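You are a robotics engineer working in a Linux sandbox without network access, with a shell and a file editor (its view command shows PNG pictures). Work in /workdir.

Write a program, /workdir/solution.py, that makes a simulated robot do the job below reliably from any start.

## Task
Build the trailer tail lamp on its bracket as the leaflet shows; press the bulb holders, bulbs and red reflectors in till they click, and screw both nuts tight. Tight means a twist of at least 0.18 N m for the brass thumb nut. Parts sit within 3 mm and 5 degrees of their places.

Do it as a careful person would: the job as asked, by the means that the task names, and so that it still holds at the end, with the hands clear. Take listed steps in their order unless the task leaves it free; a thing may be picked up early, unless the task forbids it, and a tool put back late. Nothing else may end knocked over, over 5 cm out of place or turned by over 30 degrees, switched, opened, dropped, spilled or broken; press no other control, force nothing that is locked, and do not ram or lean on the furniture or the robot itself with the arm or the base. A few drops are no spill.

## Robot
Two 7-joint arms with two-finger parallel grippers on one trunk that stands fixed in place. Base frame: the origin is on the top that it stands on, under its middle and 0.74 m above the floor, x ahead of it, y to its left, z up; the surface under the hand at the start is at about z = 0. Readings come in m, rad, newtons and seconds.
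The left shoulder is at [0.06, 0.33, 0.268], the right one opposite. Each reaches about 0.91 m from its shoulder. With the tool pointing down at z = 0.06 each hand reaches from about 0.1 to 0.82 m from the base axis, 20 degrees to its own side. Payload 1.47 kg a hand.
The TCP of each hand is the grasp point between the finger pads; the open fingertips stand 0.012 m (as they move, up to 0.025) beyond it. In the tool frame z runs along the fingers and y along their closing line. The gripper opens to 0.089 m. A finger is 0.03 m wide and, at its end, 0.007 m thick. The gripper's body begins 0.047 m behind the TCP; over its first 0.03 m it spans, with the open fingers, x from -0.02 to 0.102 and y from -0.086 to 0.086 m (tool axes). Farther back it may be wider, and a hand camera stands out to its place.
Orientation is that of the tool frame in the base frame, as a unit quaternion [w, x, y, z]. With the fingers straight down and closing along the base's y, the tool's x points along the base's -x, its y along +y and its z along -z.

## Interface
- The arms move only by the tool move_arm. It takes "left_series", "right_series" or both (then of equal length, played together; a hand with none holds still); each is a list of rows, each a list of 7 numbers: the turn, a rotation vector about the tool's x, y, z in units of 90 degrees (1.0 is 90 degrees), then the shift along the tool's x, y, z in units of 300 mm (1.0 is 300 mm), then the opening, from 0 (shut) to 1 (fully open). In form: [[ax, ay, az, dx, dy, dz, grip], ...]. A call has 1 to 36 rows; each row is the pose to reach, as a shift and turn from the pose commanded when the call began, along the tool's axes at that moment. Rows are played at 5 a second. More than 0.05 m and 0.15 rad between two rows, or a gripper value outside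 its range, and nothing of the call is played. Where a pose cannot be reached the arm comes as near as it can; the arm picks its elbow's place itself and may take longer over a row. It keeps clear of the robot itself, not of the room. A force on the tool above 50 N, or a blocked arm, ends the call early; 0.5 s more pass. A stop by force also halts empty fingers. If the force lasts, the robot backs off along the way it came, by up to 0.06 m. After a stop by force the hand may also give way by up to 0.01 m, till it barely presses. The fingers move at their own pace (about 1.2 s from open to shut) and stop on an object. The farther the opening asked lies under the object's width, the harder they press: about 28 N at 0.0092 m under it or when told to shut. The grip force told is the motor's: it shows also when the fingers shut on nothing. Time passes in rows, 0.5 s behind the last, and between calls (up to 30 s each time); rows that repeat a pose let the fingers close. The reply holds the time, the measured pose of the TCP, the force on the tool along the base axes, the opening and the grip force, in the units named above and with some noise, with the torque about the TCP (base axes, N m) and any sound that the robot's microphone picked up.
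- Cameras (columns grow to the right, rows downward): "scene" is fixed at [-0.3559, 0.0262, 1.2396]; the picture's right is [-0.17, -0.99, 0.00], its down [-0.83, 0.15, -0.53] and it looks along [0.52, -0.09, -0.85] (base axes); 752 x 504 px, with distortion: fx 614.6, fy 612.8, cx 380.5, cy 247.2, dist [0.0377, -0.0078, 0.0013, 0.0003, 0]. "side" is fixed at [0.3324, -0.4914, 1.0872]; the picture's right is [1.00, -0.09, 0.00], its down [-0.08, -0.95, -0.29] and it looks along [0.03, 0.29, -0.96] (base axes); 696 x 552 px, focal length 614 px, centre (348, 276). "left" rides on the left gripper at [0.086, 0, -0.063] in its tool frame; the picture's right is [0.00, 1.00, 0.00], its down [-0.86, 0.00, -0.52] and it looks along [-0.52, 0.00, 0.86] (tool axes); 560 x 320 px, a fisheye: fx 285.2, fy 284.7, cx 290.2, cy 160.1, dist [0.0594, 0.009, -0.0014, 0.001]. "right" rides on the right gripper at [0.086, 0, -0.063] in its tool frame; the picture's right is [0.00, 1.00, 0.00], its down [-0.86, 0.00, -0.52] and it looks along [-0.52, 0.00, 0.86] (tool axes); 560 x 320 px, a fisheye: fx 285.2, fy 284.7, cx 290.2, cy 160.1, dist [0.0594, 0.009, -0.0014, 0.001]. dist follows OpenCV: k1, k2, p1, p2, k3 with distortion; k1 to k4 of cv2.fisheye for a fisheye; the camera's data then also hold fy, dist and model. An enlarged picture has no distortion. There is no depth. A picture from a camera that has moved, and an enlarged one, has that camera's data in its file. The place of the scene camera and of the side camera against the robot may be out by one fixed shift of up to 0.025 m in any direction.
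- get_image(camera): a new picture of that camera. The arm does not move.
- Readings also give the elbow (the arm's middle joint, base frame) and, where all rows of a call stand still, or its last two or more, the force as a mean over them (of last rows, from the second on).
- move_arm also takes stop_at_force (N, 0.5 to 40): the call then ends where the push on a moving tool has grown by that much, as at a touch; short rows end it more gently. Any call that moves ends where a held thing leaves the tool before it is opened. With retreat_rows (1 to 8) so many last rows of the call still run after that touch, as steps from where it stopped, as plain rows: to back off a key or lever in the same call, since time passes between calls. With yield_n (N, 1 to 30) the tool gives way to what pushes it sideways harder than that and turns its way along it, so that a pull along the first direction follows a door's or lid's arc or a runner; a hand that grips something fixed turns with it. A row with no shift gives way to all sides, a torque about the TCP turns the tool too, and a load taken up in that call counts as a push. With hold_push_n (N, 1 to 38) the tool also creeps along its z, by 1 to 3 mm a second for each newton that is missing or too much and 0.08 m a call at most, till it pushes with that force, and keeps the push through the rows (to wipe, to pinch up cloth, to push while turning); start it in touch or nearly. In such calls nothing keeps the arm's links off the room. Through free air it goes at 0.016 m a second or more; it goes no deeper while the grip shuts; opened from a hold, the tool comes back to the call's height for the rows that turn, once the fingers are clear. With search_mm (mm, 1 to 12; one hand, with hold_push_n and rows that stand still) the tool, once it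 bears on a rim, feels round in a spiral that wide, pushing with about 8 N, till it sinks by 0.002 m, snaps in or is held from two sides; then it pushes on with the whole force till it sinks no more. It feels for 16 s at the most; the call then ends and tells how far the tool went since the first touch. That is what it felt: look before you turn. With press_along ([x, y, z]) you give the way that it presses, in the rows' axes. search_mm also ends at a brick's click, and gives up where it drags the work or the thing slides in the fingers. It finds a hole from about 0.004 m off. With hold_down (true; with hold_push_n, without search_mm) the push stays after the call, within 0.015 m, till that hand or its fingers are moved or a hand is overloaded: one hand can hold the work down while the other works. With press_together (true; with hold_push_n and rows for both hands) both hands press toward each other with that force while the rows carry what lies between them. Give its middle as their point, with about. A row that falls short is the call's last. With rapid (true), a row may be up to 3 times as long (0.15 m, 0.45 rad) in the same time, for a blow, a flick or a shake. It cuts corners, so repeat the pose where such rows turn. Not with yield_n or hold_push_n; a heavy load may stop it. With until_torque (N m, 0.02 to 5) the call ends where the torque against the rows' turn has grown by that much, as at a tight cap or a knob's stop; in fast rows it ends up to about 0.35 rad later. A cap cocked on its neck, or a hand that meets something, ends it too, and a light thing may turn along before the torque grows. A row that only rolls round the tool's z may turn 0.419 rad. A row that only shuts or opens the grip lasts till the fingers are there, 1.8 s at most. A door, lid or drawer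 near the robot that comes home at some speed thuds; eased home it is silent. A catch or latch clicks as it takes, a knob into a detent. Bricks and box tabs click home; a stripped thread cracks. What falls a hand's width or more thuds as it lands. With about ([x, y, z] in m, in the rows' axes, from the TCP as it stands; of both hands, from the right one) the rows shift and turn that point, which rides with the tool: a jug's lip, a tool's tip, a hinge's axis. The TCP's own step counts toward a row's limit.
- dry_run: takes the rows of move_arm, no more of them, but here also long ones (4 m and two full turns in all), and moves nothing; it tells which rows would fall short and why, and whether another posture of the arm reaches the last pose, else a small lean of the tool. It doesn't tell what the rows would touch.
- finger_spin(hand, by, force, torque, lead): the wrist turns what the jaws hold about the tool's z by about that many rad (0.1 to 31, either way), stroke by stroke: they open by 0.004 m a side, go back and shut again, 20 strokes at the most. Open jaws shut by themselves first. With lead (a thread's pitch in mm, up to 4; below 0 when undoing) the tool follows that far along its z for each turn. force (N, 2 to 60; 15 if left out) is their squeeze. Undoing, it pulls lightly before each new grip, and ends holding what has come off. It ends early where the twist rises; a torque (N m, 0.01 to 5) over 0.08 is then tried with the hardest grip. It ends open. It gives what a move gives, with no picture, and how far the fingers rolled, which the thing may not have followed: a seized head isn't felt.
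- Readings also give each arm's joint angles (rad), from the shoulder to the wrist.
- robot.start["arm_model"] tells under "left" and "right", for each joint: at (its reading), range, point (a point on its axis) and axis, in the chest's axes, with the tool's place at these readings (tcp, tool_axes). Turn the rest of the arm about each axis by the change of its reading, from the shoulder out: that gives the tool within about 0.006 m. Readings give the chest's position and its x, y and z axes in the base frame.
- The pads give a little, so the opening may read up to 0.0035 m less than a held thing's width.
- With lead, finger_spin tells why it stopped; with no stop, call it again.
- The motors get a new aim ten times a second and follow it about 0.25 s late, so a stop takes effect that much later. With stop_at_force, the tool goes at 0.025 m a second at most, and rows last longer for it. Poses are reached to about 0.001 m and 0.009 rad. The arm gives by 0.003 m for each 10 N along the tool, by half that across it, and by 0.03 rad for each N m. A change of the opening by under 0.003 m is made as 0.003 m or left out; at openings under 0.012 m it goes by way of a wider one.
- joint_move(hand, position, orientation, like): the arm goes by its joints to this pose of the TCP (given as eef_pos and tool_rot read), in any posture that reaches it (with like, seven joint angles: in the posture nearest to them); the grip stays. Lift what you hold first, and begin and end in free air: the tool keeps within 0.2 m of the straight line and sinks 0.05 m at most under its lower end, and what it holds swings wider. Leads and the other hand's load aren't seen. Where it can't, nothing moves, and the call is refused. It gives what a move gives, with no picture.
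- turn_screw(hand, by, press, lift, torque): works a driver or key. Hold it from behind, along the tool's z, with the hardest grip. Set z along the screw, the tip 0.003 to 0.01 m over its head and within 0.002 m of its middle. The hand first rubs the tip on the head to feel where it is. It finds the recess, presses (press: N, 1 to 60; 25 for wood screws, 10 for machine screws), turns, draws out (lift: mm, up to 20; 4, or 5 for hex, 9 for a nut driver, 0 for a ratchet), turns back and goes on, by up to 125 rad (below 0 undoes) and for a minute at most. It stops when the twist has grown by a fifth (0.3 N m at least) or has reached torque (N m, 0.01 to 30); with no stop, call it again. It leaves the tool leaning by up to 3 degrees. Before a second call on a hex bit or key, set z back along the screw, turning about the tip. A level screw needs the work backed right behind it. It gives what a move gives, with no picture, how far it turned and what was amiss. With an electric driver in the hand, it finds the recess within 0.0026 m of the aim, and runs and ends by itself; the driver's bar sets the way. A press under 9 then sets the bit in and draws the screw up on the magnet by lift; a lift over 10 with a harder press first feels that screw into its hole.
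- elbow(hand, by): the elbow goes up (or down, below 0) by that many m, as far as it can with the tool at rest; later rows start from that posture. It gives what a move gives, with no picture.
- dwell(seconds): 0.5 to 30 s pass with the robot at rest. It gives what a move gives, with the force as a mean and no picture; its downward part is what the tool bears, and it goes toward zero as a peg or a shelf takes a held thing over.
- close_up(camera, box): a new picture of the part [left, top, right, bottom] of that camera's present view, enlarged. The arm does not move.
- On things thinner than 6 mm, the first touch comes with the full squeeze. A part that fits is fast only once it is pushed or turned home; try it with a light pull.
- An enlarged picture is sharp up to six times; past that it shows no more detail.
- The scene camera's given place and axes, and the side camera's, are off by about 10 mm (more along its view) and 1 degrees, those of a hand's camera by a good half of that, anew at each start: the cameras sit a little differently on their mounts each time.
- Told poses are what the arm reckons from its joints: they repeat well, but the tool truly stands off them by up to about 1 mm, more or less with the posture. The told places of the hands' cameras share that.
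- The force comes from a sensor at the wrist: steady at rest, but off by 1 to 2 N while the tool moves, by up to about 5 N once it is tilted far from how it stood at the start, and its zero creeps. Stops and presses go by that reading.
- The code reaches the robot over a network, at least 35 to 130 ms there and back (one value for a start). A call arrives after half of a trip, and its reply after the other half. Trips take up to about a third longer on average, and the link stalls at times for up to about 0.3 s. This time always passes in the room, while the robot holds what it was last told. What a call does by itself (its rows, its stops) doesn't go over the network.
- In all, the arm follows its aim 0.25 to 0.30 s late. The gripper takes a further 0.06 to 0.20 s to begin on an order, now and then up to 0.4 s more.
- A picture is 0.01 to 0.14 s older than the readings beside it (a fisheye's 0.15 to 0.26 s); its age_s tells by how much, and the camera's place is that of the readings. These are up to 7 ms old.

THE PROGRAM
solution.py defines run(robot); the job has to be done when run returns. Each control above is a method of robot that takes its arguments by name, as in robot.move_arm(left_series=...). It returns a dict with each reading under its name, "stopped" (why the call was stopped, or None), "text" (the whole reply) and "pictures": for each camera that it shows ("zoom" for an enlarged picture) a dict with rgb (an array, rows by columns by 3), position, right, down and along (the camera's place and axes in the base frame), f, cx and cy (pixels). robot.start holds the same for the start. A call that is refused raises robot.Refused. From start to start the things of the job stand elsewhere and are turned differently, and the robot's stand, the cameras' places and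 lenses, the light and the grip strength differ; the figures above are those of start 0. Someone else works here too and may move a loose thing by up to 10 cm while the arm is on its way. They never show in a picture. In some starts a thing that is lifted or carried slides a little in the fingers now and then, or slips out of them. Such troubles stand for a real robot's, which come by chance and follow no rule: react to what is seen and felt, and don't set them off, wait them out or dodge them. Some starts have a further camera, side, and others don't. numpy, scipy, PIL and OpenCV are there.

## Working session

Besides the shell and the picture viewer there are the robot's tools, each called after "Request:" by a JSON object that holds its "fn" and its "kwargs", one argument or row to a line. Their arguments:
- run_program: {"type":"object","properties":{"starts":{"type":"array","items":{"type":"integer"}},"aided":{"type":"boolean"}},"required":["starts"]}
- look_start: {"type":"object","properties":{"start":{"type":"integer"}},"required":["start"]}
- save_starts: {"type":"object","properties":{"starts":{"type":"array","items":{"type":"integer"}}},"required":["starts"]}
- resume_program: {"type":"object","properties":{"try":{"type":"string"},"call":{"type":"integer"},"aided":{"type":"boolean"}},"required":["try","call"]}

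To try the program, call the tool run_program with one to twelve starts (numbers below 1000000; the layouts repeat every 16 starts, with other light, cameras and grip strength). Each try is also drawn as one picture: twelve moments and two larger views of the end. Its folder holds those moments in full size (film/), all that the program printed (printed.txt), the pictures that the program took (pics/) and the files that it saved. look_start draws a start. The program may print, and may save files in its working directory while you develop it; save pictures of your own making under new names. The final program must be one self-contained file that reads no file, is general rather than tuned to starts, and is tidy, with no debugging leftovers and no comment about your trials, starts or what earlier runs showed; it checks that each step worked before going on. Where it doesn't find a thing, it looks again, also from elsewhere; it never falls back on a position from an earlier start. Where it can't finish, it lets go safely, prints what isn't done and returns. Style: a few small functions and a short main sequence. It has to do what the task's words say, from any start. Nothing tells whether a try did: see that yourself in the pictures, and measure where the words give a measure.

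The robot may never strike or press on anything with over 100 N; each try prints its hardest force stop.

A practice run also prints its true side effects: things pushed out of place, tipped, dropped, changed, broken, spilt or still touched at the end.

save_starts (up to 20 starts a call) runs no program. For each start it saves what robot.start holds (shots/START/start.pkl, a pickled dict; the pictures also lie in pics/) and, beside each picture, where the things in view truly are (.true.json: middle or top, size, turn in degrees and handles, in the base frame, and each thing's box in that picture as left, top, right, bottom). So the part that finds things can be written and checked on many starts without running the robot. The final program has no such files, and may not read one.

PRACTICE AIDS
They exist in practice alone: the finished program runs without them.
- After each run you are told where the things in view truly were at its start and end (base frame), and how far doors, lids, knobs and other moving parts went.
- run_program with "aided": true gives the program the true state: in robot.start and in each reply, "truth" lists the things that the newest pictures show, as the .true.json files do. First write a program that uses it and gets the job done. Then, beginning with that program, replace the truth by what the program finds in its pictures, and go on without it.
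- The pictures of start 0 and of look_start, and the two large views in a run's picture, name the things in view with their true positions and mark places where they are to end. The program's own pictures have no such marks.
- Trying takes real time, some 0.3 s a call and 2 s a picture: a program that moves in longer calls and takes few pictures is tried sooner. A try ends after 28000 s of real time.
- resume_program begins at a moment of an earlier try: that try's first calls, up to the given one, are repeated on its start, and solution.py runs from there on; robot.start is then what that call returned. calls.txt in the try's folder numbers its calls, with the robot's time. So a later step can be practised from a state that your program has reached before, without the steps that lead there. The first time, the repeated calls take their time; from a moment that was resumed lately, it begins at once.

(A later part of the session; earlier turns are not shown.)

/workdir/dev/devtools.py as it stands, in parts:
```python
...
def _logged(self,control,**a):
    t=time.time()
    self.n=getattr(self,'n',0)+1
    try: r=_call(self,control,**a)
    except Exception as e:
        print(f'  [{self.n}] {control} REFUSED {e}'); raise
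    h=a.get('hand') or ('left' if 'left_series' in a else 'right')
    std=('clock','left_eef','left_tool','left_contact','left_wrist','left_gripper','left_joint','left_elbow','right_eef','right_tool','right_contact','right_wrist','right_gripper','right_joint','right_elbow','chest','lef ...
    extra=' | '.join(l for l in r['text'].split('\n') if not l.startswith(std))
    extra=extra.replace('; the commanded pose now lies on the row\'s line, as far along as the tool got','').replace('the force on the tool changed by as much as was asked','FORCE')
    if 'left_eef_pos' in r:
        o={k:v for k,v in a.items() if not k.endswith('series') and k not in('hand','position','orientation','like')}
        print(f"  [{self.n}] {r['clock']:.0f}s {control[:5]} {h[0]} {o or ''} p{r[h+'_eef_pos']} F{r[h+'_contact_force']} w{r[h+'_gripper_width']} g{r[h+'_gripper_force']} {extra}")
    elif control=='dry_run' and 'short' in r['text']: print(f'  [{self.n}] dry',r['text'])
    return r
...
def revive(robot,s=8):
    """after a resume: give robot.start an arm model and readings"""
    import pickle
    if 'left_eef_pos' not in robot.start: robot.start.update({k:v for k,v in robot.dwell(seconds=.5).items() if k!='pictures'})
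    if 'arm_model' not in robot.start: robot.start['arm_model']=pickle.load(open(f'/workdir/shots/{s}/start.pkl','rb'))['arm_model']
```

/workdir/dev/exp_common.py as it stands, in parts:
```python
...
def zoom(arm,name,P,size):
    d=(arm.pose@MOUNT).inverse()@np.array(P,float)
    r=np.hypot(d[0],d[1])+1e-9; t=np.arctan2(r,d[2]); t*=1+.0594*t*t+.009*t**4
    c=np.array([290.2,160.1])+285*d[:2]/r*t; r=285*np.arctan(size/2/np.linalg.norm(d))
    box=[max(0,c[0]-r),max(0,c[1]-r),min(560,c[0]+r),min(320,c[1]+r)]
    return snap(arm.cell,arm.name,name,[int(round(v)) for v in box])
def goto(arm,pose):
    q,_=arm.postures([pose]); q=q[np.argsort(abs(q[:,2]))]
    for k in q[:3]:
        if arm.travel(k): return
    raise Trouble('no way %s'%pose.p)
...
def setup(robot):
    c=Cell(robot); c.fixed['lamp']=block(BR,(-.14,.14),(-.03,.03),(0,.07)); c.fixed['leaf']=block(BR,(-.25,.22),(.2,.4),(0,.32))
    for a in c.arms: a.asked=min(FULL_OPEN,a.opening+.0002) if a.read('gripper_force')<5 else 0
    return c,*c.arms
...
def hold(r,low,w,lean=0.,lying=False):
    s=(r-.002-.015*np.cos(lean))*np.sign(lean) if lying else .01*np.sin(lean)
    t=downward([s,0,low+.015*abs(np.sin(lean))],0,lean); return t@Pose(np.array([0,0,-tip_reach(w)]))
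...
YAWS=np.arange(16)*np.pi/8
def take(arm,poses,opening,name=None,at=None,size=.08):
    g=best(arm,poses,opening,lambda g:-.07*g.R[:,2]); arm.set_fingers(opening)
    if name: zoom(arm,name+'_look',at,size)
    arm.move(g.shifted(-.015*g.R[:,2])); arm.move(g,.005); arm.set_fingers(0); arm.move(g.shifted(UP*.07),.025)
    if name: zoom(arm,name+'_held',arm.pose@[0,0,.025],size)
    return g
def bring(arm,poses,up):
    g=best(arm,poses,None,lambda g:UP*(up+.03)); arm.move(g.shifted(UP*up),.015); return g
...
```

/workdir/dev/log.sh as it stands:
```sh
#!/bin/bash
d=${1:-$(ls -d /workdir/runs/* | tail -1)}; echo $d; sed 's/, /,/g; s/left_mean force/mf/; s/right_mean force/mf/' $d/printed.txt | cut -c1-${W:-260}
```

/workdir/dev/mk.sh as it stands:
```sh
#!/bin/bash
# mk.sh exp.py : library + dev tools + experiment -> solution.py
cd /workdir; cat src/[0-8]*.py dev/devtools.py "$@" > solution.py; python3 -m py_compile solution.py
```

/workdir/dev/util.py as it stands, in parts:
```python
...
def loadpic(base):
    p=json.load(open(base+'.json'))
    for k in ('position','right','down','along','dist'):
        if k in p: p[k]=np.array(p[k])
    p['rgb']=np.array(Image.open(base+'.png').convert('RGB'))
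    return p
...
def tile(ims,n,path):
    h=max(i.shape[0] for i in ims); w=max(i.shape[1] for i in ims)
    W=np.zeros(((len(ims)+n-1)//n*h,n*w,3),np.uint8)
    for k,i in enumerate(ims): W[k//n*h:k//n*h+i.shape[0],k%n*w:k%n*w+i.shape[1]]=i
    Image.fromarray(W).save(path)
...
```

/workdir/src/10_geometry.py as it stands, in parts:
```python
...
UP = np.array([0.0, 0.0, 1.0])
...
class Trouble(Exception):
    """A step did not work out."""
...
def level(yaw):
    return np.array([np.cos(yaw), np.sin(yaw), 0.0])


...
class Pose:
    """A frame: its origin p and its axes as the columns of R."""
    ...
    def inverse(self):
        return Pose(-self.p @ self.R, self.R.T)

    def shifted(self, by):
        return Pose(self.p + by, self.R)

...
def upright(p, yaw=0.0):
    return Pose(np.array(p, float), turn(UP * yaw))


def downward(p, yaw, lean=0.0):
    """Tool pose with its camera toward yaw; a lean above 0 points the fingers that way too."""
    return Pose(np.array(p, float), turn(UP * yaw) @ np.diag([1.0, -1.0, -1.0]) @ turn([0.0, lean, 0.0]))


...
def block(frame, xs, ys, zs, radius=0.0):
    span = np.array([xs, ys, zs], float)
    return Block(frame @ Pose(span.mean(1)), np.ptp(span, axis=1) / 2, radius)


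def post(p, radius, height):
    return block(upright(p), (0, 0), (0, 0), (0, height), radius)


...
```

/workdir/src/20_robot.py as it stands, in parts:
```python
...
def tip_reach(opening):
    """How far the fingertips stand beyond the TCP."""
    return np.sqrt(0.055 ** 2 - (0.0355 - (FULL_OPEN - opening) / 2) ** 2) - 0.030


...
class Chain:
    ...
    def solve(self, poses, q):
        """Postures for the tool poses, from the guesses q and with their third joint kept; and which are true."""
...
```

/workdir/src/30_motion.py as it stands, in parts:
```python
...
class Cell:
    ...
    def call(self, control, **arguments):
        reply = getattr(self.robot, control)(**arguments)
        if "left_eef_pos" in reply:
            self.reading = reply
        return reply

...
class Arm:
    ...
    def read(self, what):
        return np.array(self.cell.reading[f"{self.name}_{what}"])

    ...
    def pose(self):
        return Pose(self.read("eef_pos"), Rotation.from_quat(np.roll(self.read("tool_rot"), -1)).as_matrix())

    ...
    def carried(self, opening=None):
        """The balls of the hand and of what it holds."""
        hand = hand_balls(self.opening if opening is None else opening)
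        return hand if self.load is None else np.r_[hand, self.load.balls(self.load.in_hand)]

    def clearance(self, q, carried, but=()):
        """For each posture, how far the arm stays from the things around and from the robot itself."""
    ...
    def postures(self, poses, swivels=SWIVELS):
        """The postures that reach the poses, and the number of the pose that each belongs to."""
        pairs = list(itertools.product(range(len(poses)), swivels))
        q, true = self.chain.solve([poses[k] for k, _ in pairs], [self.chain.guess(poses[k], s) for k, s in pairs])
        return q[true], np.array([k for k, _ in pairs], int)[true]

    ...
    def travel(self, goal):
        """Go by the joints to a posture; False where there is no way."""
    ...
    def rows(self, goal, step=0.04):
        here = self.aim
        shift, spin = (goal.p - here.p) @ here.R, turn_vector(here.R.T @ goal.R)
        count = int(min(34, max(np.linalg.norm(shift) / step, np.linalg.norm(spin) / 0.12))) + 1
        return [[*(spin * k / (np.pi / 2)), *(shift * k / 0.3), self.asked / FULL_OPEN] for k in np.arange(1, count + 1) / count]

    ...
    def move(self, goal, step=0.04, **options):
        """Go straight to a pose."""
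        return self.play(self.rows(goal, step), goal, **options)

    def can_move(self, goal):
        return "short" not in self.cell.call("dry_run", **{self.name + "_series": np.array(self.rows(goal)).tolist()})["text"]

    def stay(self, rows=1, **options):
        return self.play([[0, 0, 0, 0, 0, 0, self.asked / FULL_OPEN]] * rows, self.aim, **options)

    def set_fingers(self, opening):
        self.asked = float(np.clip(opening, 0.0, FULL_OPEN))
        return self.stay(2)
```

View /tmp/a.png

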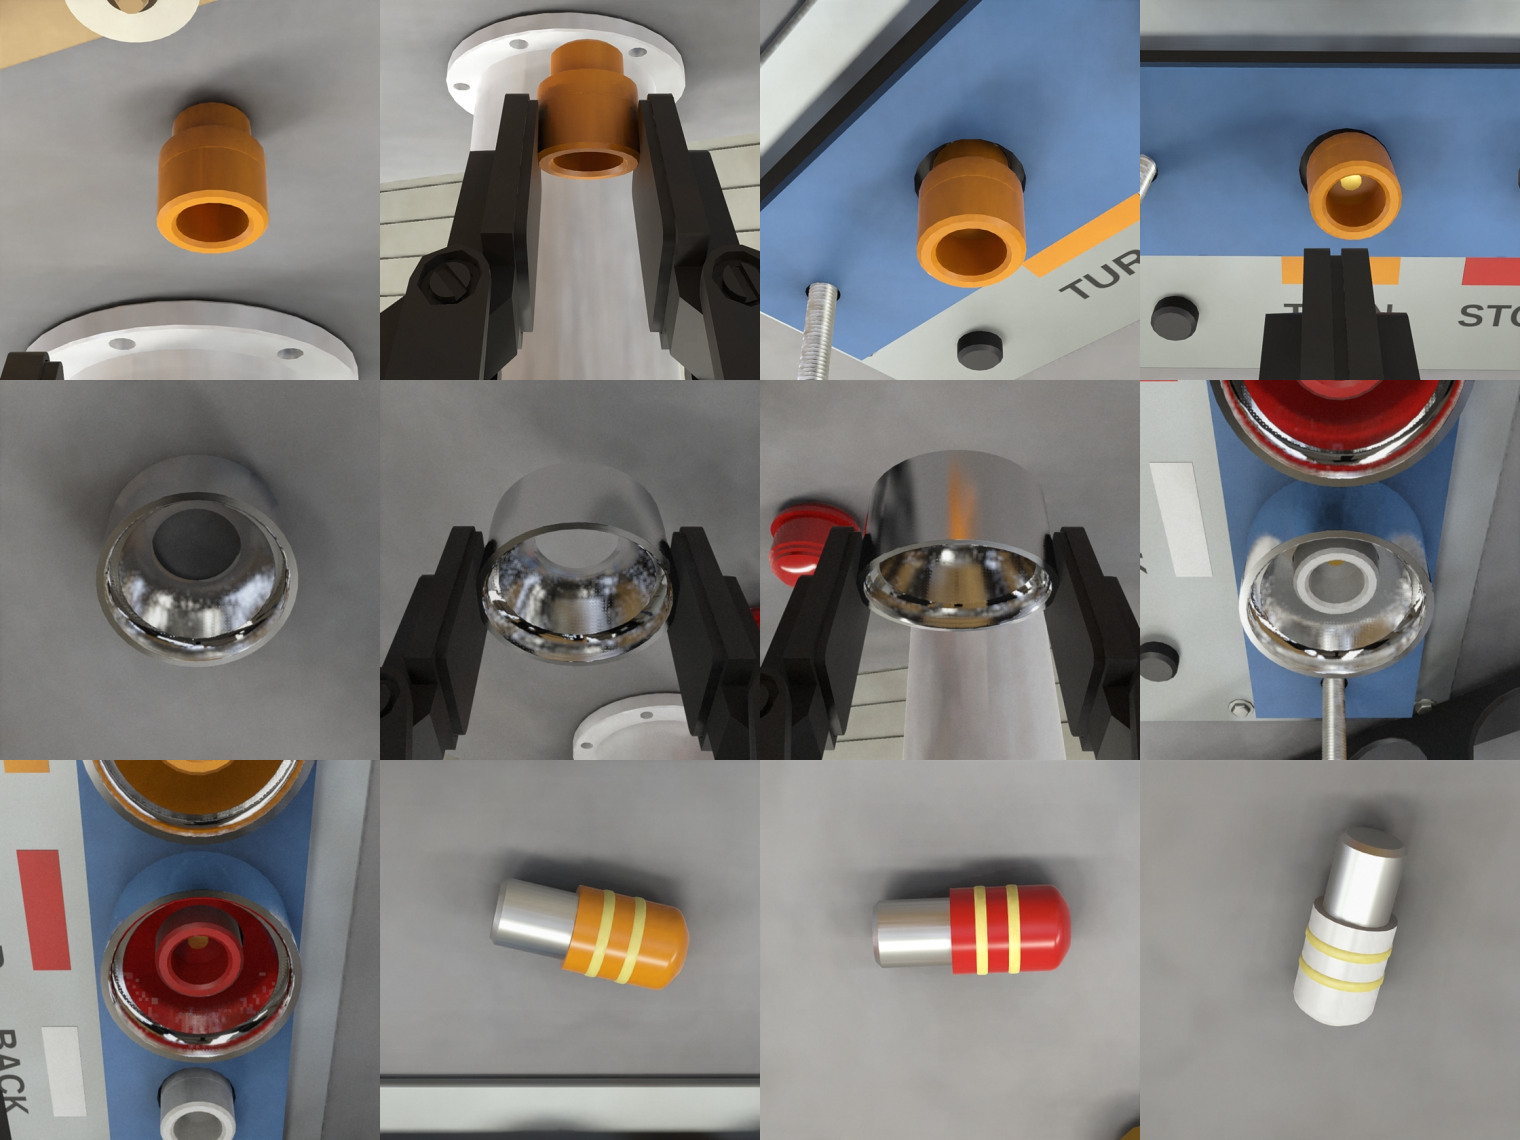

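View /workdir/runs/009_start8/film.png

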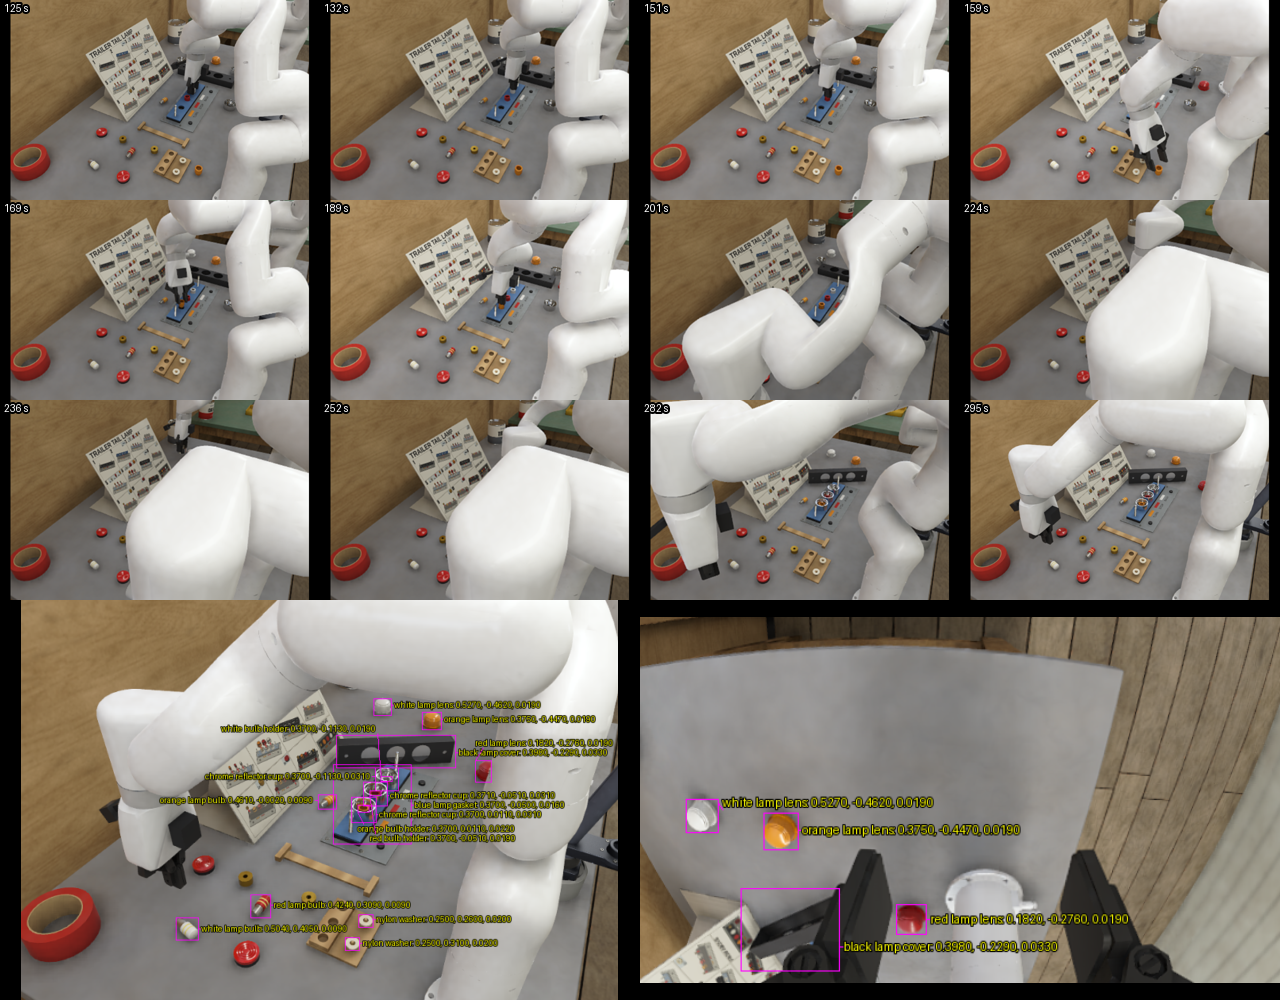

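```bash
cd /workdir; cat >> dev/exp_common.py <<'EOF'
def servo(arm,forces,lat=.0002):
    zero=np.array(arm.stay(3)[arm.name+'_contact_force']) if False else 0
    f=arm.read('contact_force')
    for want in forces:
        d=np.array([lat*f[0],lat*f[1],.0003*(f[2]-want)]); g=arm.aim.shifted(d); rows=arm.rows(g,.0015)
        r=arm.cell.call('move_arm',**{arm.name+'_series':np.array(rows+[rows[-1]]*2).tolist()}); arm.aim=g
        f=arm.read('contact_force')
        if 'heard' in r['text'] or r['stopped']: return True
def press2(arm,P,h,yaws,name,w=.012):
    arm.set_fingers(w)
    g=bring(arm,[downward(P+UP*(h+tip_reach(w)),y) for y in yaws],.02)
    arm.move(g.shifted(-UP*.012),.002,stop_at_force=3); arm.aim=arm.pose
    servo(arm,(6,12,18,24,30,36,41,44))
    arm.move(arm.aim.shifted(UP*.06)); arm.aim=arm.pose; zoom(arm,name,P+UP*h/2,.1)
def world(c):
    c.fixed['lamp']=block(BR,(-.14,.14),(-.03,.03),(0,.013))
    for s in(-1,1): c.fixed[s]=post(BR@[s*.12,0,0],.004,.07)
    c.fixed['cover']=block(upright([.37,-.275,0]),(-.14,.14),(-.03,.03),(0,.034))
    for k,xy in enumerate(([.375,-.447],[.182,-.276],[.527,-.462])): c.fixed[f'lens{k}']=post([*xy,0],.025,.038)
BR=upright([.370,-.050,0],-np.pi/2)
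S=lambda k,z:BR@[(k-1)*.062,0,z]
EOF
cat > dev/e5.py <<'EOF'
def run(robot):
    revive(robot); c,L,R=setup(robot); world(c)
    servo(L,(4,8,12,15,15))
    L.move(L.aim.shifted(UP*.004)); L.set_fingers(.04); L.move(L.aim.shifted(UP*.06)); L.aim=L.pose; zoom(L,'holder_set',S(0,.02),.08)
    press2(L,S(0,.0045),.028,[0,np.pi],'holder_done')
    goto(L,downward([.1,.65,.3],1.5))
    for k,xy in enumerate(([.198,-.104],[.541,-.356],[.251,-.391])):
        H=hold(.025,.012,.051,[0,0,-.3][k])
        take(R,[upright([*xy,0],y)@H for y in YAWS],.075)
        g=bring(R,[upright(S(k,.018),y)@H for y in (np.pi/2,-np.pi/2)],.022)
        R.move(R.aim.shifted(-UP*.03),.002,stop_at_force=4)
        if R.pose.p[2]-g.p[2]>.003: R.stay(3,hold_push_n=8,search_mm=4,press_along=(-UP@R.pose.R).tolist())
        print('  rel',(R.pose.p-g.p)*1000)
        R.set_fingers(.066); R.move(g.shifted(UP*.07))
    goto(R,downward([.1,-.65,.3],-1.5))
    c.fixed['cups']=block(BR,(-.062,.062),(0,0),(0,.044),.0255)
    for k,(xy,yaw,al) in enumerate((([.461,-.002],-107,1.2),([.424,.309],-88,.785),([.504,.405],167,.6))):
        H=hold(.0095,.008,.019,al,True); a=level(np.radians(yaw))
        lie=Pose(np.array([*xy,.0095])-a*.0215,np.array([-UP,np.cross(a,-UP),a]).T) if al>0 else None
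        if (lie@H).R[2,2]>0: lie=lie@upright([0,0,0],np.pi)
        print('lie',(lie@H).p,(lie@H).R[:,2],(lie@H).R[:,0])
        if k==0: H=hold(.0095,.008,.019,al,True)
        take(L,[lie@H],.04,f'bulb{k}',[*xy,.01])
        spot=np.array([.56,.17,0]) if k==9 else np.array([.27,.11,0.])
        g=bring(L,[upright(spot,y)@H for y in YAWS],.012)
        L.move(g.shifted(-UP*.006),.001,stop_at_force=2.5); print('  rel',(L.pose.p-g.p)*1000)
        L.set_fingers(.04); L.move(L.aim.shifted(-.07*g.R[:,2])); zoom(L,f'bulb{k}_stood',spot+UP*.02,.1)
        H=hold(.0095,.028,.019)
        take(L,[upright(spot,y)@H for y in YAWS],.04,f'bulb{k}_up',spot+UP*.02)
        g=bring(L,[upright(S(k,.017),y)@H for y in (0,np.pi/2,-np.pi/2)],.025)
        L.move(g,.002,stop_at_force=4); print('  rel',(L.pose.p-g.p)*1000); L.aim=L.pose
        if not servo(L,(4,8,12,15,15)):
            L.move(L.aim.shifted(UP*.004)); L.set_fingers(.028); L.move(L.aim.shifted(UP*.06)); L.aim=L.pose
            press2(L,S(k,.017),.043,[0,np.pi],f'bulb{k}_done',0)
        else:
            L.set_fingers(.028); L.move(L.aim.shifted(UP*.07)); L.aim=L.pose; zoom(L,f'bulb{k}_done',S(k,.04),.1)
EOF
dev/mk.sh dev/exp_common.py dev/e5.py; sed -n '121,126p' runs/009_start8/calls.txt
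```

```text
121 167.4 s dry_run
122 169.4 s move_arm
123 172.1 s move_arm
124 173.3 s move_arm
125 174.7 s move_arm
126 175.7 s move_arm
```

Request:
{"fn": "resume_program", "kwargs": {
  "try": "009_start8",
  "call": 123
}}

```text
start 8: the program crashed; ended at 321 s after 94 calls; force stops 1, the hardest at 50 N; side effects: none; picture: runs/010_start8/film.png
truly, at the start (base frame, m): blue lamp gasket middle [0.37, 0.175, 0.014], turned 0.0 degrees; black lamp cover middle [0.37, -0.275, 0.017], turned 0.0 degrees; chrome reflector cup middle [0.198, -0.104, 0.013], turned -145.0 degrees; orange lamp lens middle [0.375, -0.447, 0.019], turned 80.0 degrees; chrome reflector cup middle [0.541, -0.356, 0.013], turned -111.0 degrees; red lamp lens middle [0.182, -0.276, 0.019], turned 78.0 degrees; chrome reflector cup middle [0.251, -0.391, 0.013], turned 126.0 degrees; white lamp lens middle [0.527, -0.462, 0.019], turned -157.0 degrees; nylon washer middle [0.25, 0.31, 0.02], turned -90.0 degrees; nylon washer middle [0.25, 0.26, 0.02], turned -90.0 degrees; orange bulb holder middle [0.192, 0.269, 0.014], turned -166.0 degrees; orange lamp bulb middle [0.461, -0.002, 0.009], turned -107.0 degrees; red bulb holder middle [0.294, 0.372, 0.014], turned -73.0 degrees; red lamp bulb middle [0.424, 0.309, 0.009], turned -88.0 degrees; white bulb holder middle [0.691, 0.34, 0.014], turned -53.0 degrees; white lamp bulb middle [0.504, 0.405, 0.009], turned 167.0 degrees
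truly, at the end (base frame, m): blue lamp gasket middle [0.37, -0.05, 0.016], turned -90.0 degrees; black lamp cover middle [0.37, -0.275, 0.017], turned 0.0 degrees; chrome reflector cup middle [0.369, 0.012, 0.031], turned -100.0 degrees; orange lamp lens middle [0.375, -0.447, 0.019], turned 80.0 degrees; chrome reflector cup middle [0.37, -0.051, 0.031], turned -18.0 degrees; red lamp lens middle [0.182, -0.276, 0.019], turned 78.0 degrees; chrome reflector cup middle [0.37, -0.112, 0.031], turned -121.0 degrees; white lamp lens middle [0.527, -0.462, 0.019], turned -157.0 degrees; nylon washer middle [0.25, 0.31, 0.02], turned -90.0 degrees; nylon washer middle [0.25, 0.26, 0.02], turned -90.0 degrees; orange bulb holder middle [0.37, 0.012, 0.018], turned 171.0 degrees; orange lamp bulb middle [0.225, 0.117, 0.01], turned 86.0 degrees; red bulb holder middle [0.37, -0.051, 0.019], turned -72.0 degrees; red lamp bulb middle [0.424, 0.309, 0.009], turned -88.0 degrees; white bulb holder middle [0.37, -0.113, 0.019], turned -52.0 degrees; white lamp bulb middle [0.504, 0.405, 0.009], turned 167.0 degrees
.8, -0.1] w0.0188 g27.2 stops so far: 1, the hardest at 50 N
   try [0.2619 0.0904 0.031 ] 1.18 [ 1.3225  0.6564  0.      2.0552 -0.5914  1.5528  2.8897] 0.006 0.075 [ True]
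  [86] joint_move REFUSED it found no way there; nothing moved
   try [0.2896 0.1181 0.031 ] -2.75 [ 0.2769  0.6418  0.      2.0851  0.6173  1.5336 -2.8886] 0.006 0.077 [ True]
  [87] 311s joint l  p[0.3291, -0.0215, 0.1765] F[-0.3, -0.6, -0.1] w0.0188 g28.5 stops so far: 1, the hardest at 50 N
  [88] 315s joint l  p[0.2897, 0.1177, 0.0733] F[-0.1, -0.6, -0.5] w0.0188 g27.9 stops so far: 1, the hardest at 50 N
  [90] 316s move_ l  p[0.2899, 0.1179, 0.0429] F[0.2, -0.2, -0.2] w0.0188 g28.0 stops so far: 1, the hardest at 50 N
  [91] 318s move_ l {'stop_at_force': 2.5} p[0.2898, 0.1179, 0.036] F[-0.2, -0.8, 0.6] w0.0188 g28.1 stops so far: 1, the hardest at 50 N | stopped in row 9 (left hand): FORCE
  rel [ 0.1821 -0.226   4.9613]
  [92] 320s move_ l  p[0.2898, 0.1179, 0.036] F[0.0, -0.5, 0.1] w0.0396 g0.2 left_mean force: [-0.02, -0.6, 0.11] | stops so far: 1, the hardest at 50 N
  [93] 321s move_ l  p[0.3499, 0.1438, 0.0616] F[-0.1, -0.9, -0.2] w0.0396 g0.2 stops so far: 1, the hardest at 50 N
   try [0.27  0.11  0.053] -0.79 [ 0.8092 -0.181   0.      2.8336  0.0001  0.489   0.0237] 0.048 0.092 [ True]
   try [0.27  0.11  0.053] -1.18 [ 0.8092 -0.1811  0.      2.8337  0.0001  0.489  -0.369 ] 0.048 0.092 [ True]
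   try [0.27  0.11  0.053] -0.39 [ 0.8091 -0.181   0.      2.8336  0.0001  0.489   0.4164] 0.038 0.092 [ True]
   try [0.27  0.11  0.053] -1.57 [ 0.8092 -0.1812  0.      2.8338  0.0001  0.489  -0.7617] 0.047 0.092 [ True]
   try [0.27  0.11  0.053] 0.0 [ 0.8091 -0.1809  0.      2.8335  0.0001  0.489   0.809 ] 0.047 0.092 [ True]
   try [0.27  0.11  0.053] -1.96 [ 0.8092 -0.1813  0.      2.8339  0.0001  0.489  -1.1544] 0.043 0.092 [ True]
Traceback (most recent call last):
  File "solution.py", line 501, in run
    take(L,[upright(spot,y)@H for y in YAWS],.04,f'bulb{k}_up',spot+UP*.02)
    ~~~~^^^^^^^^^^^^^^^^^^^^^^^^^^^^^^^^^^^^^^^^^^^^^^^^^^^^^^^^^^^^^^^^^^^
  File "solution.py", line 438, in take
    g=best(arm,poses,opening,lambda g:-.07*g.R[:,2]); arm.set_fingers(opening)
  File "solution.py", line 435, in best
    raise Trouble('none')
<run_path>.Trouble: none
```

```bash
cd /workdir; W=200 dev/log.sh | grep -v joint | head -70
```

```text
/workdir/runs/010_start8
  [1] 173s move_ l  p[0.3751,0.0065,0.0551] F[0.6,-2.4,2.3] w0.0228 g27.8 mf: [0.75,-2.24,2.06]
  [2] 175s move_ l  p[0.3755,0.0062,0.0538] F[-0.8,-0.1,5.8] w0.0228 g27.7 mf: [-1.0,-0.15,6.14]
  [3] 176s move_ l  p[0.3756,0.0061,0.0533] F[-2.2,1.1,9.9] w0.0228 g28.4 mf: [-2.05,1.02,9.97]
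  [4] 178s move_ l  p[0.3756,0.0065,0.0532] F[-1.9,0.5,12.2] w0.0228 g28.1 mf: [-1.98,0.47,12.15]
  [5] 179s move_ l  p[0.3755,0.0061,0.0524] F[-1.0,1.0,12.8] w0.0228 g27.7 mf: [-0.98,1.09,12.65]
  [6] 180s move_ l  p[0.3753,0.0063,0.0524] F[2.5,-1.8,2.2] w0.0228 g28.0 
  [7] 181s move_ l  p[0.3739,0.0069,0.0515] F[-0.2,-0.5,0.1] w0.04 g0.0 mf: [0.52,-0.76,0.61]
  [8] 182s move_ l  p[0.374,0.0068,0.1114] F[-0.1,-0.5,-0.3] w0.04 g0.1 
  [10] 184s move_ l  p[0.3742,0.0069,0.1112] F[0.1,-0.6,-0.3] w0.012 g0.0 mf: [0.08,-0.55,-0.24]
   try [0.37   0.012  0.0574] 0.0 [ 0.7984  0.2073  0.      2.3378 -0.      0.5965  0.7984] 0.016 0.092 [ True]
  [13] 187s move_ l  p[0.37,0.012,0.0776] F[-0.4,-0.6,0.1] w0.012 g0.0 
  [14] 189s move_ l {'stop_at_force': 3} p[0.3704,0.0118,0.0624] F[-0.3,-0.8,0.4] w0.012 g0.1 stopped in row 10 (left hand): FORCE
  [15] 191s move_ l  p[0.3704,0.0116,0.0623] F[-1.7,0.9,4.3] w0.012 g0.0 mf: [-1.72,0.61,4.35]
  [16] 192s move_ l  p[0.3706,0.0115,0.0623] F[-2.2,0.5,7.9] w0.012 g0.1 mf: [-2.24,0.7,7.94]
  [17] 194s move_ l  p[0.3708,0.0111,0.0621] F[-2.6,3.0,13.7] w0.0124 g0.2 mf: [-2.6,3.03,13.64]
  [18] 195s move_ l  p[0.3712,0.0113,0.0615] F[-3.4,3.2,17.5] w0.0124 g1.0 mf: [-3.18,3.14,17.32]
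  [19] 197s move_ l  p[0.3711,0.0113,0.0605] F[-3.5,4.8,22.9] w0.0128 g2.1 mf: [-3.65,4.75,22.72]
  [20] 198s move_ l  p[0.3703,0.0116,0.0571] F[-1.4,0.8,2.0] w0.012 g0.0 heard: snap | stops so far: 1,the hardest at 50 N | stopped in row 3 (left hand): the force on the tool passed its limit at 50 
  [21] 199s move_ l  p[0.3699,0.0115,0.117] F[-0.7,-0.5,0.1] w0.012 g0.1 stops so far: 1,the hardest at 50 N
   try [ 0.198  -0.104   0.0345] 0.79 [ 1.0228 -0.2379  0.      2.9724  0.0001  0.4069  0.2373] 0.052 0.062 [ True]
  [30] 213s move_ r  p[0.1982,-0.1047,0.1044] F[-0.3,0.2,0.3] w0.0748 g0.1 mf: [-0.28,0.16,0.25] | stops so far: 1,the hardest at 50 N
  [31] 214s move_ r  p[0.1978,-0.1045,0.0492] F[0.1,0.0,0.1] w0.0748 g0.1 stops so far: 1,the hardest at 50 N
  [32] 215s move_ r  p[0.1978,-0.1042,0.0343] F[-0.1,0.0,0.2] w0.0748 g0.1 stops so far: 1,the hardest at 50 N
  [33] 217s move_ r  p[0.1977,-0.1043,0.0343] F[-0.1,0.0,0.3] w0.0504 g27.9 mf: [-0.05,-0.06,0.31] | stops so far: 1,the hardest at 50 N
  [34] 218s move_ r  p[0.1975,-0.1052,0.1049] F[-0.2,0.4,0.0] w0.0504 g27.5 stops so far: 1,the hardest at 50 N
   try [0.37   0.012  0.0525] 1.57 [ 0.8344  0.264   0.      2.2736  0.      0.6039 -0.7365] 0.017 0.091 [ True]
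  [37] 222s move_ r  p[0.37,0.0116,0.0746] F[-0.4,0.2,0.3] w0.0504 g27.4 stops so far: 1,the hardest at 50 N
  [38] 225s move_ r {'stop_at_force': 4} p[0.3699,0.0115,0.0522] F[-0.5,-0.4,0.8] w0.0504 g27.1 stops so far: 1,the hardest at 50 N | stopped in row 14 (right hand): FORCE
  rel [-0.1    -0.5    -0.2667]
  [39] 227s move_ r  p[0.3699,0.0115,0.0522] F[-0.1,0.0,0.2] w0.0664 g0.1 mf: [-0.26,-0.01,0.2] | stops so far: 1,the hardest at 50 N
  [40] 228s move_ r  p[0.3698,0.0121,0.1225] F[0.0,0.3,0.1] w0.0664 g0.0 stops so far: 1,the hardest at 50 N
   try [ 0.541  -0.356   0.0345] 0.0 [-0.054   0.3583  0.      2.1983  0.      0.585  -0.054 ] 0.016 0.088 [ True]
  [45] 236s move_ r  p[0.5404,-0.3559,0.1045] F[-0.3,0.3,0.0] w0.0756 g0.2 mf: [-0.31,0.42,0.01] | stops so far: 1,the hardest at 50 N
  [46] 237s move_ r  p[0.5412,-0.3559,0.0495] F[-0.1,0.3,0.5] w0.0756 g0.1 stops so far: 1,the hardest at 50 N
  [47] 238s move_ r  p[0.541,-0.356,0.0348] F[0.1,0.2,0.2] w0.0752 g0.0 stops so far: 1,the hardest at 50 N
  [48] 240s move_ r  p[0.541,-0.356,0.0349] F[-0.1,0.0,0.1] w0.0508 g27.7 mf: [0.04,0.12,0.24] | stops so far: 1,the hardest at 50 N
  [49] 241s move_ r  p[0.5404,-0.3557,0.1043] F[0.1,0.2,-0.3] w0.0508 g26.9 stops so far: 1,the hardest at 50 N
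   try [ 0.37   -0.05    0.0525] 1.57 [ 0.7345  0.1498  0.      2.4383  0.      0.5534 -0.8364] 0.017 0.093 [ True]
  [53] 247s move_ r  p[0.3707,-0.0506,0.0751] F[-0.3,0.4,-0.2] w0.0508 g27.4 stops so far: 1,the hardest at 50 N
  [54] 249s move_ r {'stop_at_force': 4} p[0.3706,-0.0506,0.066] F[0.1,0.2,-0.6] w0.0508 g27.7 stops so far: 1,the hardest at 50 N | stopped in row 7 (right hand): FORCE
  [55] 267s move_ r {'hold_push_n': 8,'search_mm': 4,'press_along': [0.002826848064408186,1.9977724836806477e-06,0.999996004455033]} p[0.3709,-0.0523,0.052] F[-2.4,-2.8,14.9] w0.0508 g27.3 mf: [0.07,-
  rel [ 0.9    -2.3    -0.4667]
  [56] 269s move_ r  p[0.3706,-0.0523,0.052] F[0.0,0.2,0.0] w0.0656 g0.1 mf: [-0.25,0.46,0.13] | stops so far: 1,the hardest at 50 N
  [57] 270s move_ r  p[0.3685,-0.0512,0.116] F[-0.2,0.0,0.1] w0.0656 g0.0 stops so far: 1,the hardest at 50 N
   try [ 0.2544 -0.3924  0.0379] -0.39 [-0.3268 -0.2502  0.      2.9149  0.0278  0.7763  0.0431] 0.024 0.091 [ True]
  [60] 273s move_ r  p[0.274,-0.4007,0.1047] F[-0.1,0.5,-0.3] w0.0748 g0.0 mf: [-0.05,0.43,-0.39] | stops so far: 1,the hardest at 50 N
  [61] 274s move_ r  p[0.259,-0.3941,0.0531] F[-0.6,0.0,0.1] w0.0748 g0.1 stops so far: 1,the hardest at 50 N
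  [62] 276s move_ r  p[0.2549,-0.3926,0.0381] F[-0.3,0.2,0.3] w0.0748 g0.1 stops so far: 1,the hardest at 50 N
  [63] 277s move_ r  p[0.2547,-0.3927,0.0381] F[-0.2,-0.1,0.3] w0.0508 g27.5 mf: [-0.21,0.02,0.3] | stops so far: 1,the hardest at 50 N
  [64] 278s move_ r  p[0.2543,-0.3928,0.1081] F[0.2,-0.1,-0.3] w0.0508 g27.1 stops so far: 1,the hardest at 50 N
   try [ 0.37   -0.1083  0.0559] 1.57 [ 0.7235  0.1579  0.      2.3842 -0.3062  0.8252 -0.6133] 0.018 0.093 [ True]
  [68] 284s move_ r  p[0.3703,-0.1081,0.078] F[0.2,0.1,-0.4] w0.0508 g27.4 stops so far: 1,the hardest at 50 N
  [69] 287s move_ r {'stop_at_force': 4} p[0.3705,-0.1084,0.0567] F[0.9,-0.6,0.2] w0.0508 g27.3 stops so far: 1,the hardest at 50 N | stopped in row 13 (right hand): FORCE
  rel [ 0.5    -0.0841  0.804 ]
  [70] 288s move_ r  p[0.3705,-0.1084,0.0566] F[0.3,0.2,0.3] w0.066 g0.1 mf: [0.39,0.02,0.25] | stops so far: 1,the hardest at 50 N
  [71] 289s move_ r  p[0.3695,-0.1079,0.1255] F[-0.2,0.4,-0.1] w0.066 g0.1 stops so far: 1,the hardest at 50 N
lie [ 0.4582 -0.0111  0.0307] [ 0.1059  0.3465 -0.932 ] [-0.2725 -0.8913 -0.3624]
   try [ 0.4582 -0.0111  0.0307] -1.87 [ 0.8248  0.5912  0.      1.8143 -0.3903  0.9665 -0.7819] 0.014 0.079 [ True]
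  [79] 303s move_ l  p[0.4503,-0.0351,0.0957] F[-0.1,-0.6,0.2] w0.04 g0.1 mf: [-0.19,-0.52,0.0] | stops so far: 1,the hardest at 50 N
  [81] 305s move_ l  p[0.4568,-0.0158,0.0457] F[-0.3,-0.8,0.4] w0.04 g0.0 stops so far: 1,the hardest at 50 N
  [82] 307s move_ l  p[0.4581,-0.0118,0.0317] F[-0.1,-0.8,0.0] w0.04 g0.1 stops so far: 1,the hardest at 50 N
  [83] 308s move_ l  p[0.4579,-0.0117,0.0312] F[-0.4,-0.5,0.0] w0.0188 g27.9 mf: [-0.33,-0.59,-0.03] | stops so far: 1,the hardest at 50 N
  [84] 310s move_ l  p[0.4576,-0.0111,0.1014] F[-0.1,-0.8,-0.1] w0.0188 g27.2 stops so far: 1,the hardest at 50 N
   try [0.2619 0.0904 0.031 ] 1.18 [ 1.3225  0.6564  0.      2.0552 -0.5914  1.5528  2.8897] 0.006 0.075 [ True]
   try [0.2896 0.1181 0.031 ] -2.75 [ 0.2769  0.6418  0.      2.0851  0.6173  1.5336 -2.8886] 0.006 0.077 [ True]
  [90] 316s move_ l  p[0.2899,0.1179,0.0429] F[0.2,-0.2,-0.2] w0.0188 g28.0 stops so far: 1,the hardest at 50 N
  [91] 318s move_ l {'stop_at_force': 2.5} p[0.2898,0.1179,0.036] F[-0.2,-0.8,0.6] w0.0188 g28.1 stops so far: 1,the hardest at 50 N | stopped in row 9 (left hand): FORCE
  rel [ 0.1821 -0.226   4.9613]
  [92] 320s move_ l  p[0.2898,0.1179,0.036] F[0.0,-0.5,0.1] w0.0396 g0.2 mf: [-0.02,-0.6,0.11] | stops so far: 1,the hardest at 50 N
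```

```bash
cd /workdir/dev; python3 -c "
from util import *
d='/workdir/runs/010_start8/'
ims=[loadpic(d+n)['rgb'] for n in ['holder_set','holder_done','bulb0_look','bulb0_held','bulb0_stood']]
f=sorted(glob.glob(d+'film/*.png')); print(f[-2:])
ims=[cv2.resize(i,(400,400),interpolation=cv2.INTER_AREA) for i in ims]+[np.array(Image.open(f[-1]).convert('RGB'))[100:500,200:600]]
tile(ims,3,'/tmp/a.png')
"
```

```text
['/workdir/runs/010_start8/film/10_315s.png', '/workdir/runs/010_start8/film/11_321s.png']
```

View /tmp/a.png

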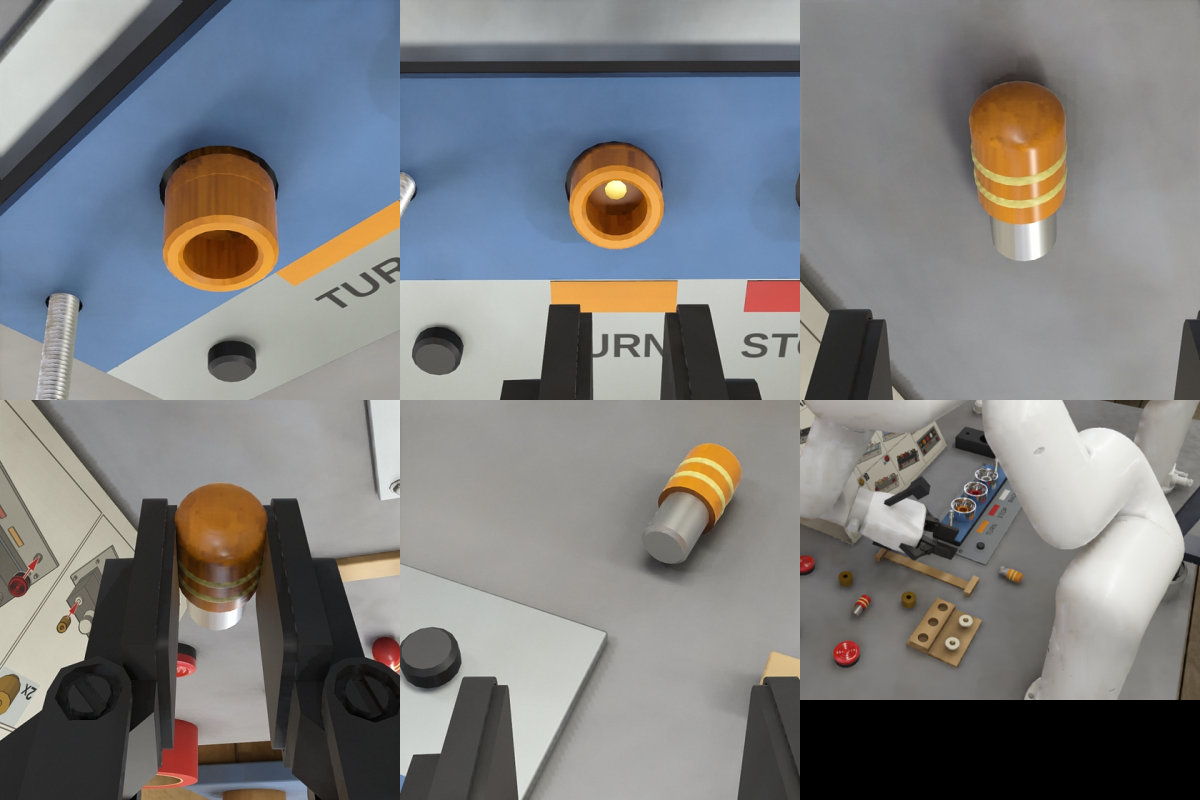

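```bash
cd /workdir; python3 - <<'EOF'
import re
s=open('dev/devtools.py').read()
s=s.replace("'truth',","'truth','stops so far',")
open('dev/devtools.py','w').write(s)
EOF
cat >> dev/exp_common.py <<'EOF'
def world2(c):
    world(c); O=upright([0,0,0])
    c.fixed['cups']=block(BR,(-.062,.062),(0,0),(0,.044),.0255)
    c.fixed['plate']=block(BR,(-.16,.16),(-.093,.047),(0,.004))
    c.fixed['strip']=block(O,(.23,.51),(.145,.205),(0,.012))
    c.fixed['rack']=block(O,(.23,.32),(.22,.35),(0,.015))
    c.fixed['tape']=post([.7,.52,0],.06,.05); c.fixed['wall']=block(O,(.77,.9),(-1,1),(0,1))
    for n,xy,r,h in (('nut0',(.3575,.262),.012,.015),('nut1',(.48,.273),.012,.015),('refl0',(.388,.395),.02,.012),('refl1',(.566,.278),.02,.012),('bulb1',(.424,.309),.02,.019),('bulb2',(.504,.405),.02,.019)): c.fixed[n]=post([*xy,0],r,h)
def best(arm,poses,opening,back=None,swivels=(0,.6,-.6)):
    q,k=arm.postures(poses,swivels); t,r=arm.clearance(q,arm.carried(opening))
    cost=-np.minimum(r,.06)*30+.1*abs(q[:,2])+.05*abs(q[:,6])+.1*abs(q[:,4])+100*(t<.0)-np.minimum(t,.01)*100
    for i in np.argsort(cost)[:8]:
        g=poses[k[i]]; h=g.shifted(back(g)); qq,ok=arm.chain.solve([h],[q[i]])
        print('   try',g.p,round(g.yaw,2),q[i],round(t[i],3),round(r[i],3),ok)
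        if ok[0] and arm.travel(qq[0]):
            if arm.can_move(g): arm.aim=h; return g
    raise Trouble('none')
EOF
cat > dev/e6.py <<'EOF'
def run(robot):
    revive(robot); c,L,R=setup(robot); world2(c)
    for k,(xy,yaw,al) in enumerate((([.461,-.002],-107,1.2),([.424,.309],-88,.9),([.504,.405],167,.7))):
        H=hold(.0095,.008,.019,al,True); a=level(np.radians(yaw))
        lie=Pose(np.array([*xy,.0095])-a*.0215,np.array([-UP,np.cross(a,-UP),a]).T)
        if k:
            del c.fixed[f'bulb{k}']; take(L,[lie@H],.04,f'bulb{k}',[*xy,.01])
        g=bring(L,[upright(spot,y)@H for y in YAWS for spot in ([.3,.47,0],[.4,.48,0],[.5,.5,0],[.2,.08,0],[.62,.37,0])],.02); spot=(g@H.inverse()).p
        L.move(g.shifted(UP*.008),.004); L.move(g.shifted(-UP*.006),.001,stop_at_force=2.5); print('  rel',(L.pose.p-g.p)*1000)
        L.set_fingers(.04); L.move(L.aim.shifted(-.03*g.R[:,2]),.015); L.move(L.aim.shifted(UP*.07)); zoom(L,f'bulb{k}_stood',spot+UP*.02,.12)
        H=hold(.0095,.028,.019)
        take(L,[upright(spot,y)@H for y in YAWS],.04,f'bulb{k}_up',spot+UP*.02)
        g=bring(L,[upright(S(k,.017),y)@H for y in (0,np.pi/2,-np.pi/2)],.025)
        L.move(g,.002,stop_at_force=4); print('  rel',(L.pose.p-g.p)*1000); L.aim=L.pose
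        if not servo(L,(4,8,12,15,15)):
            L.move(L.aim.shifted(UP*.004)); L.set_fingers(.028); L.move(L.aim.shifted(UP*.06)); L.aim=L.pose
            press2(L,S(k,.017),.043,[0,np.pi],f'bulb{k}_done',0)
        else:
            L.set_fingers(.028); L.move(L.aim.shifted(UP*.07)); L.aim=L.pose; zoom(L,f'bulb{k}_done',S(k,.04),.1)
EOF
dev/mk.sh dev/exp_common.py dev/e6.py; sed -n '206,209p' runs/010_start8/calls.txt
```

```text
206 308.4 s move_arm
207 309.6 s move_arm
208 309.6 s close_up
209 311.4 s joint_move
```

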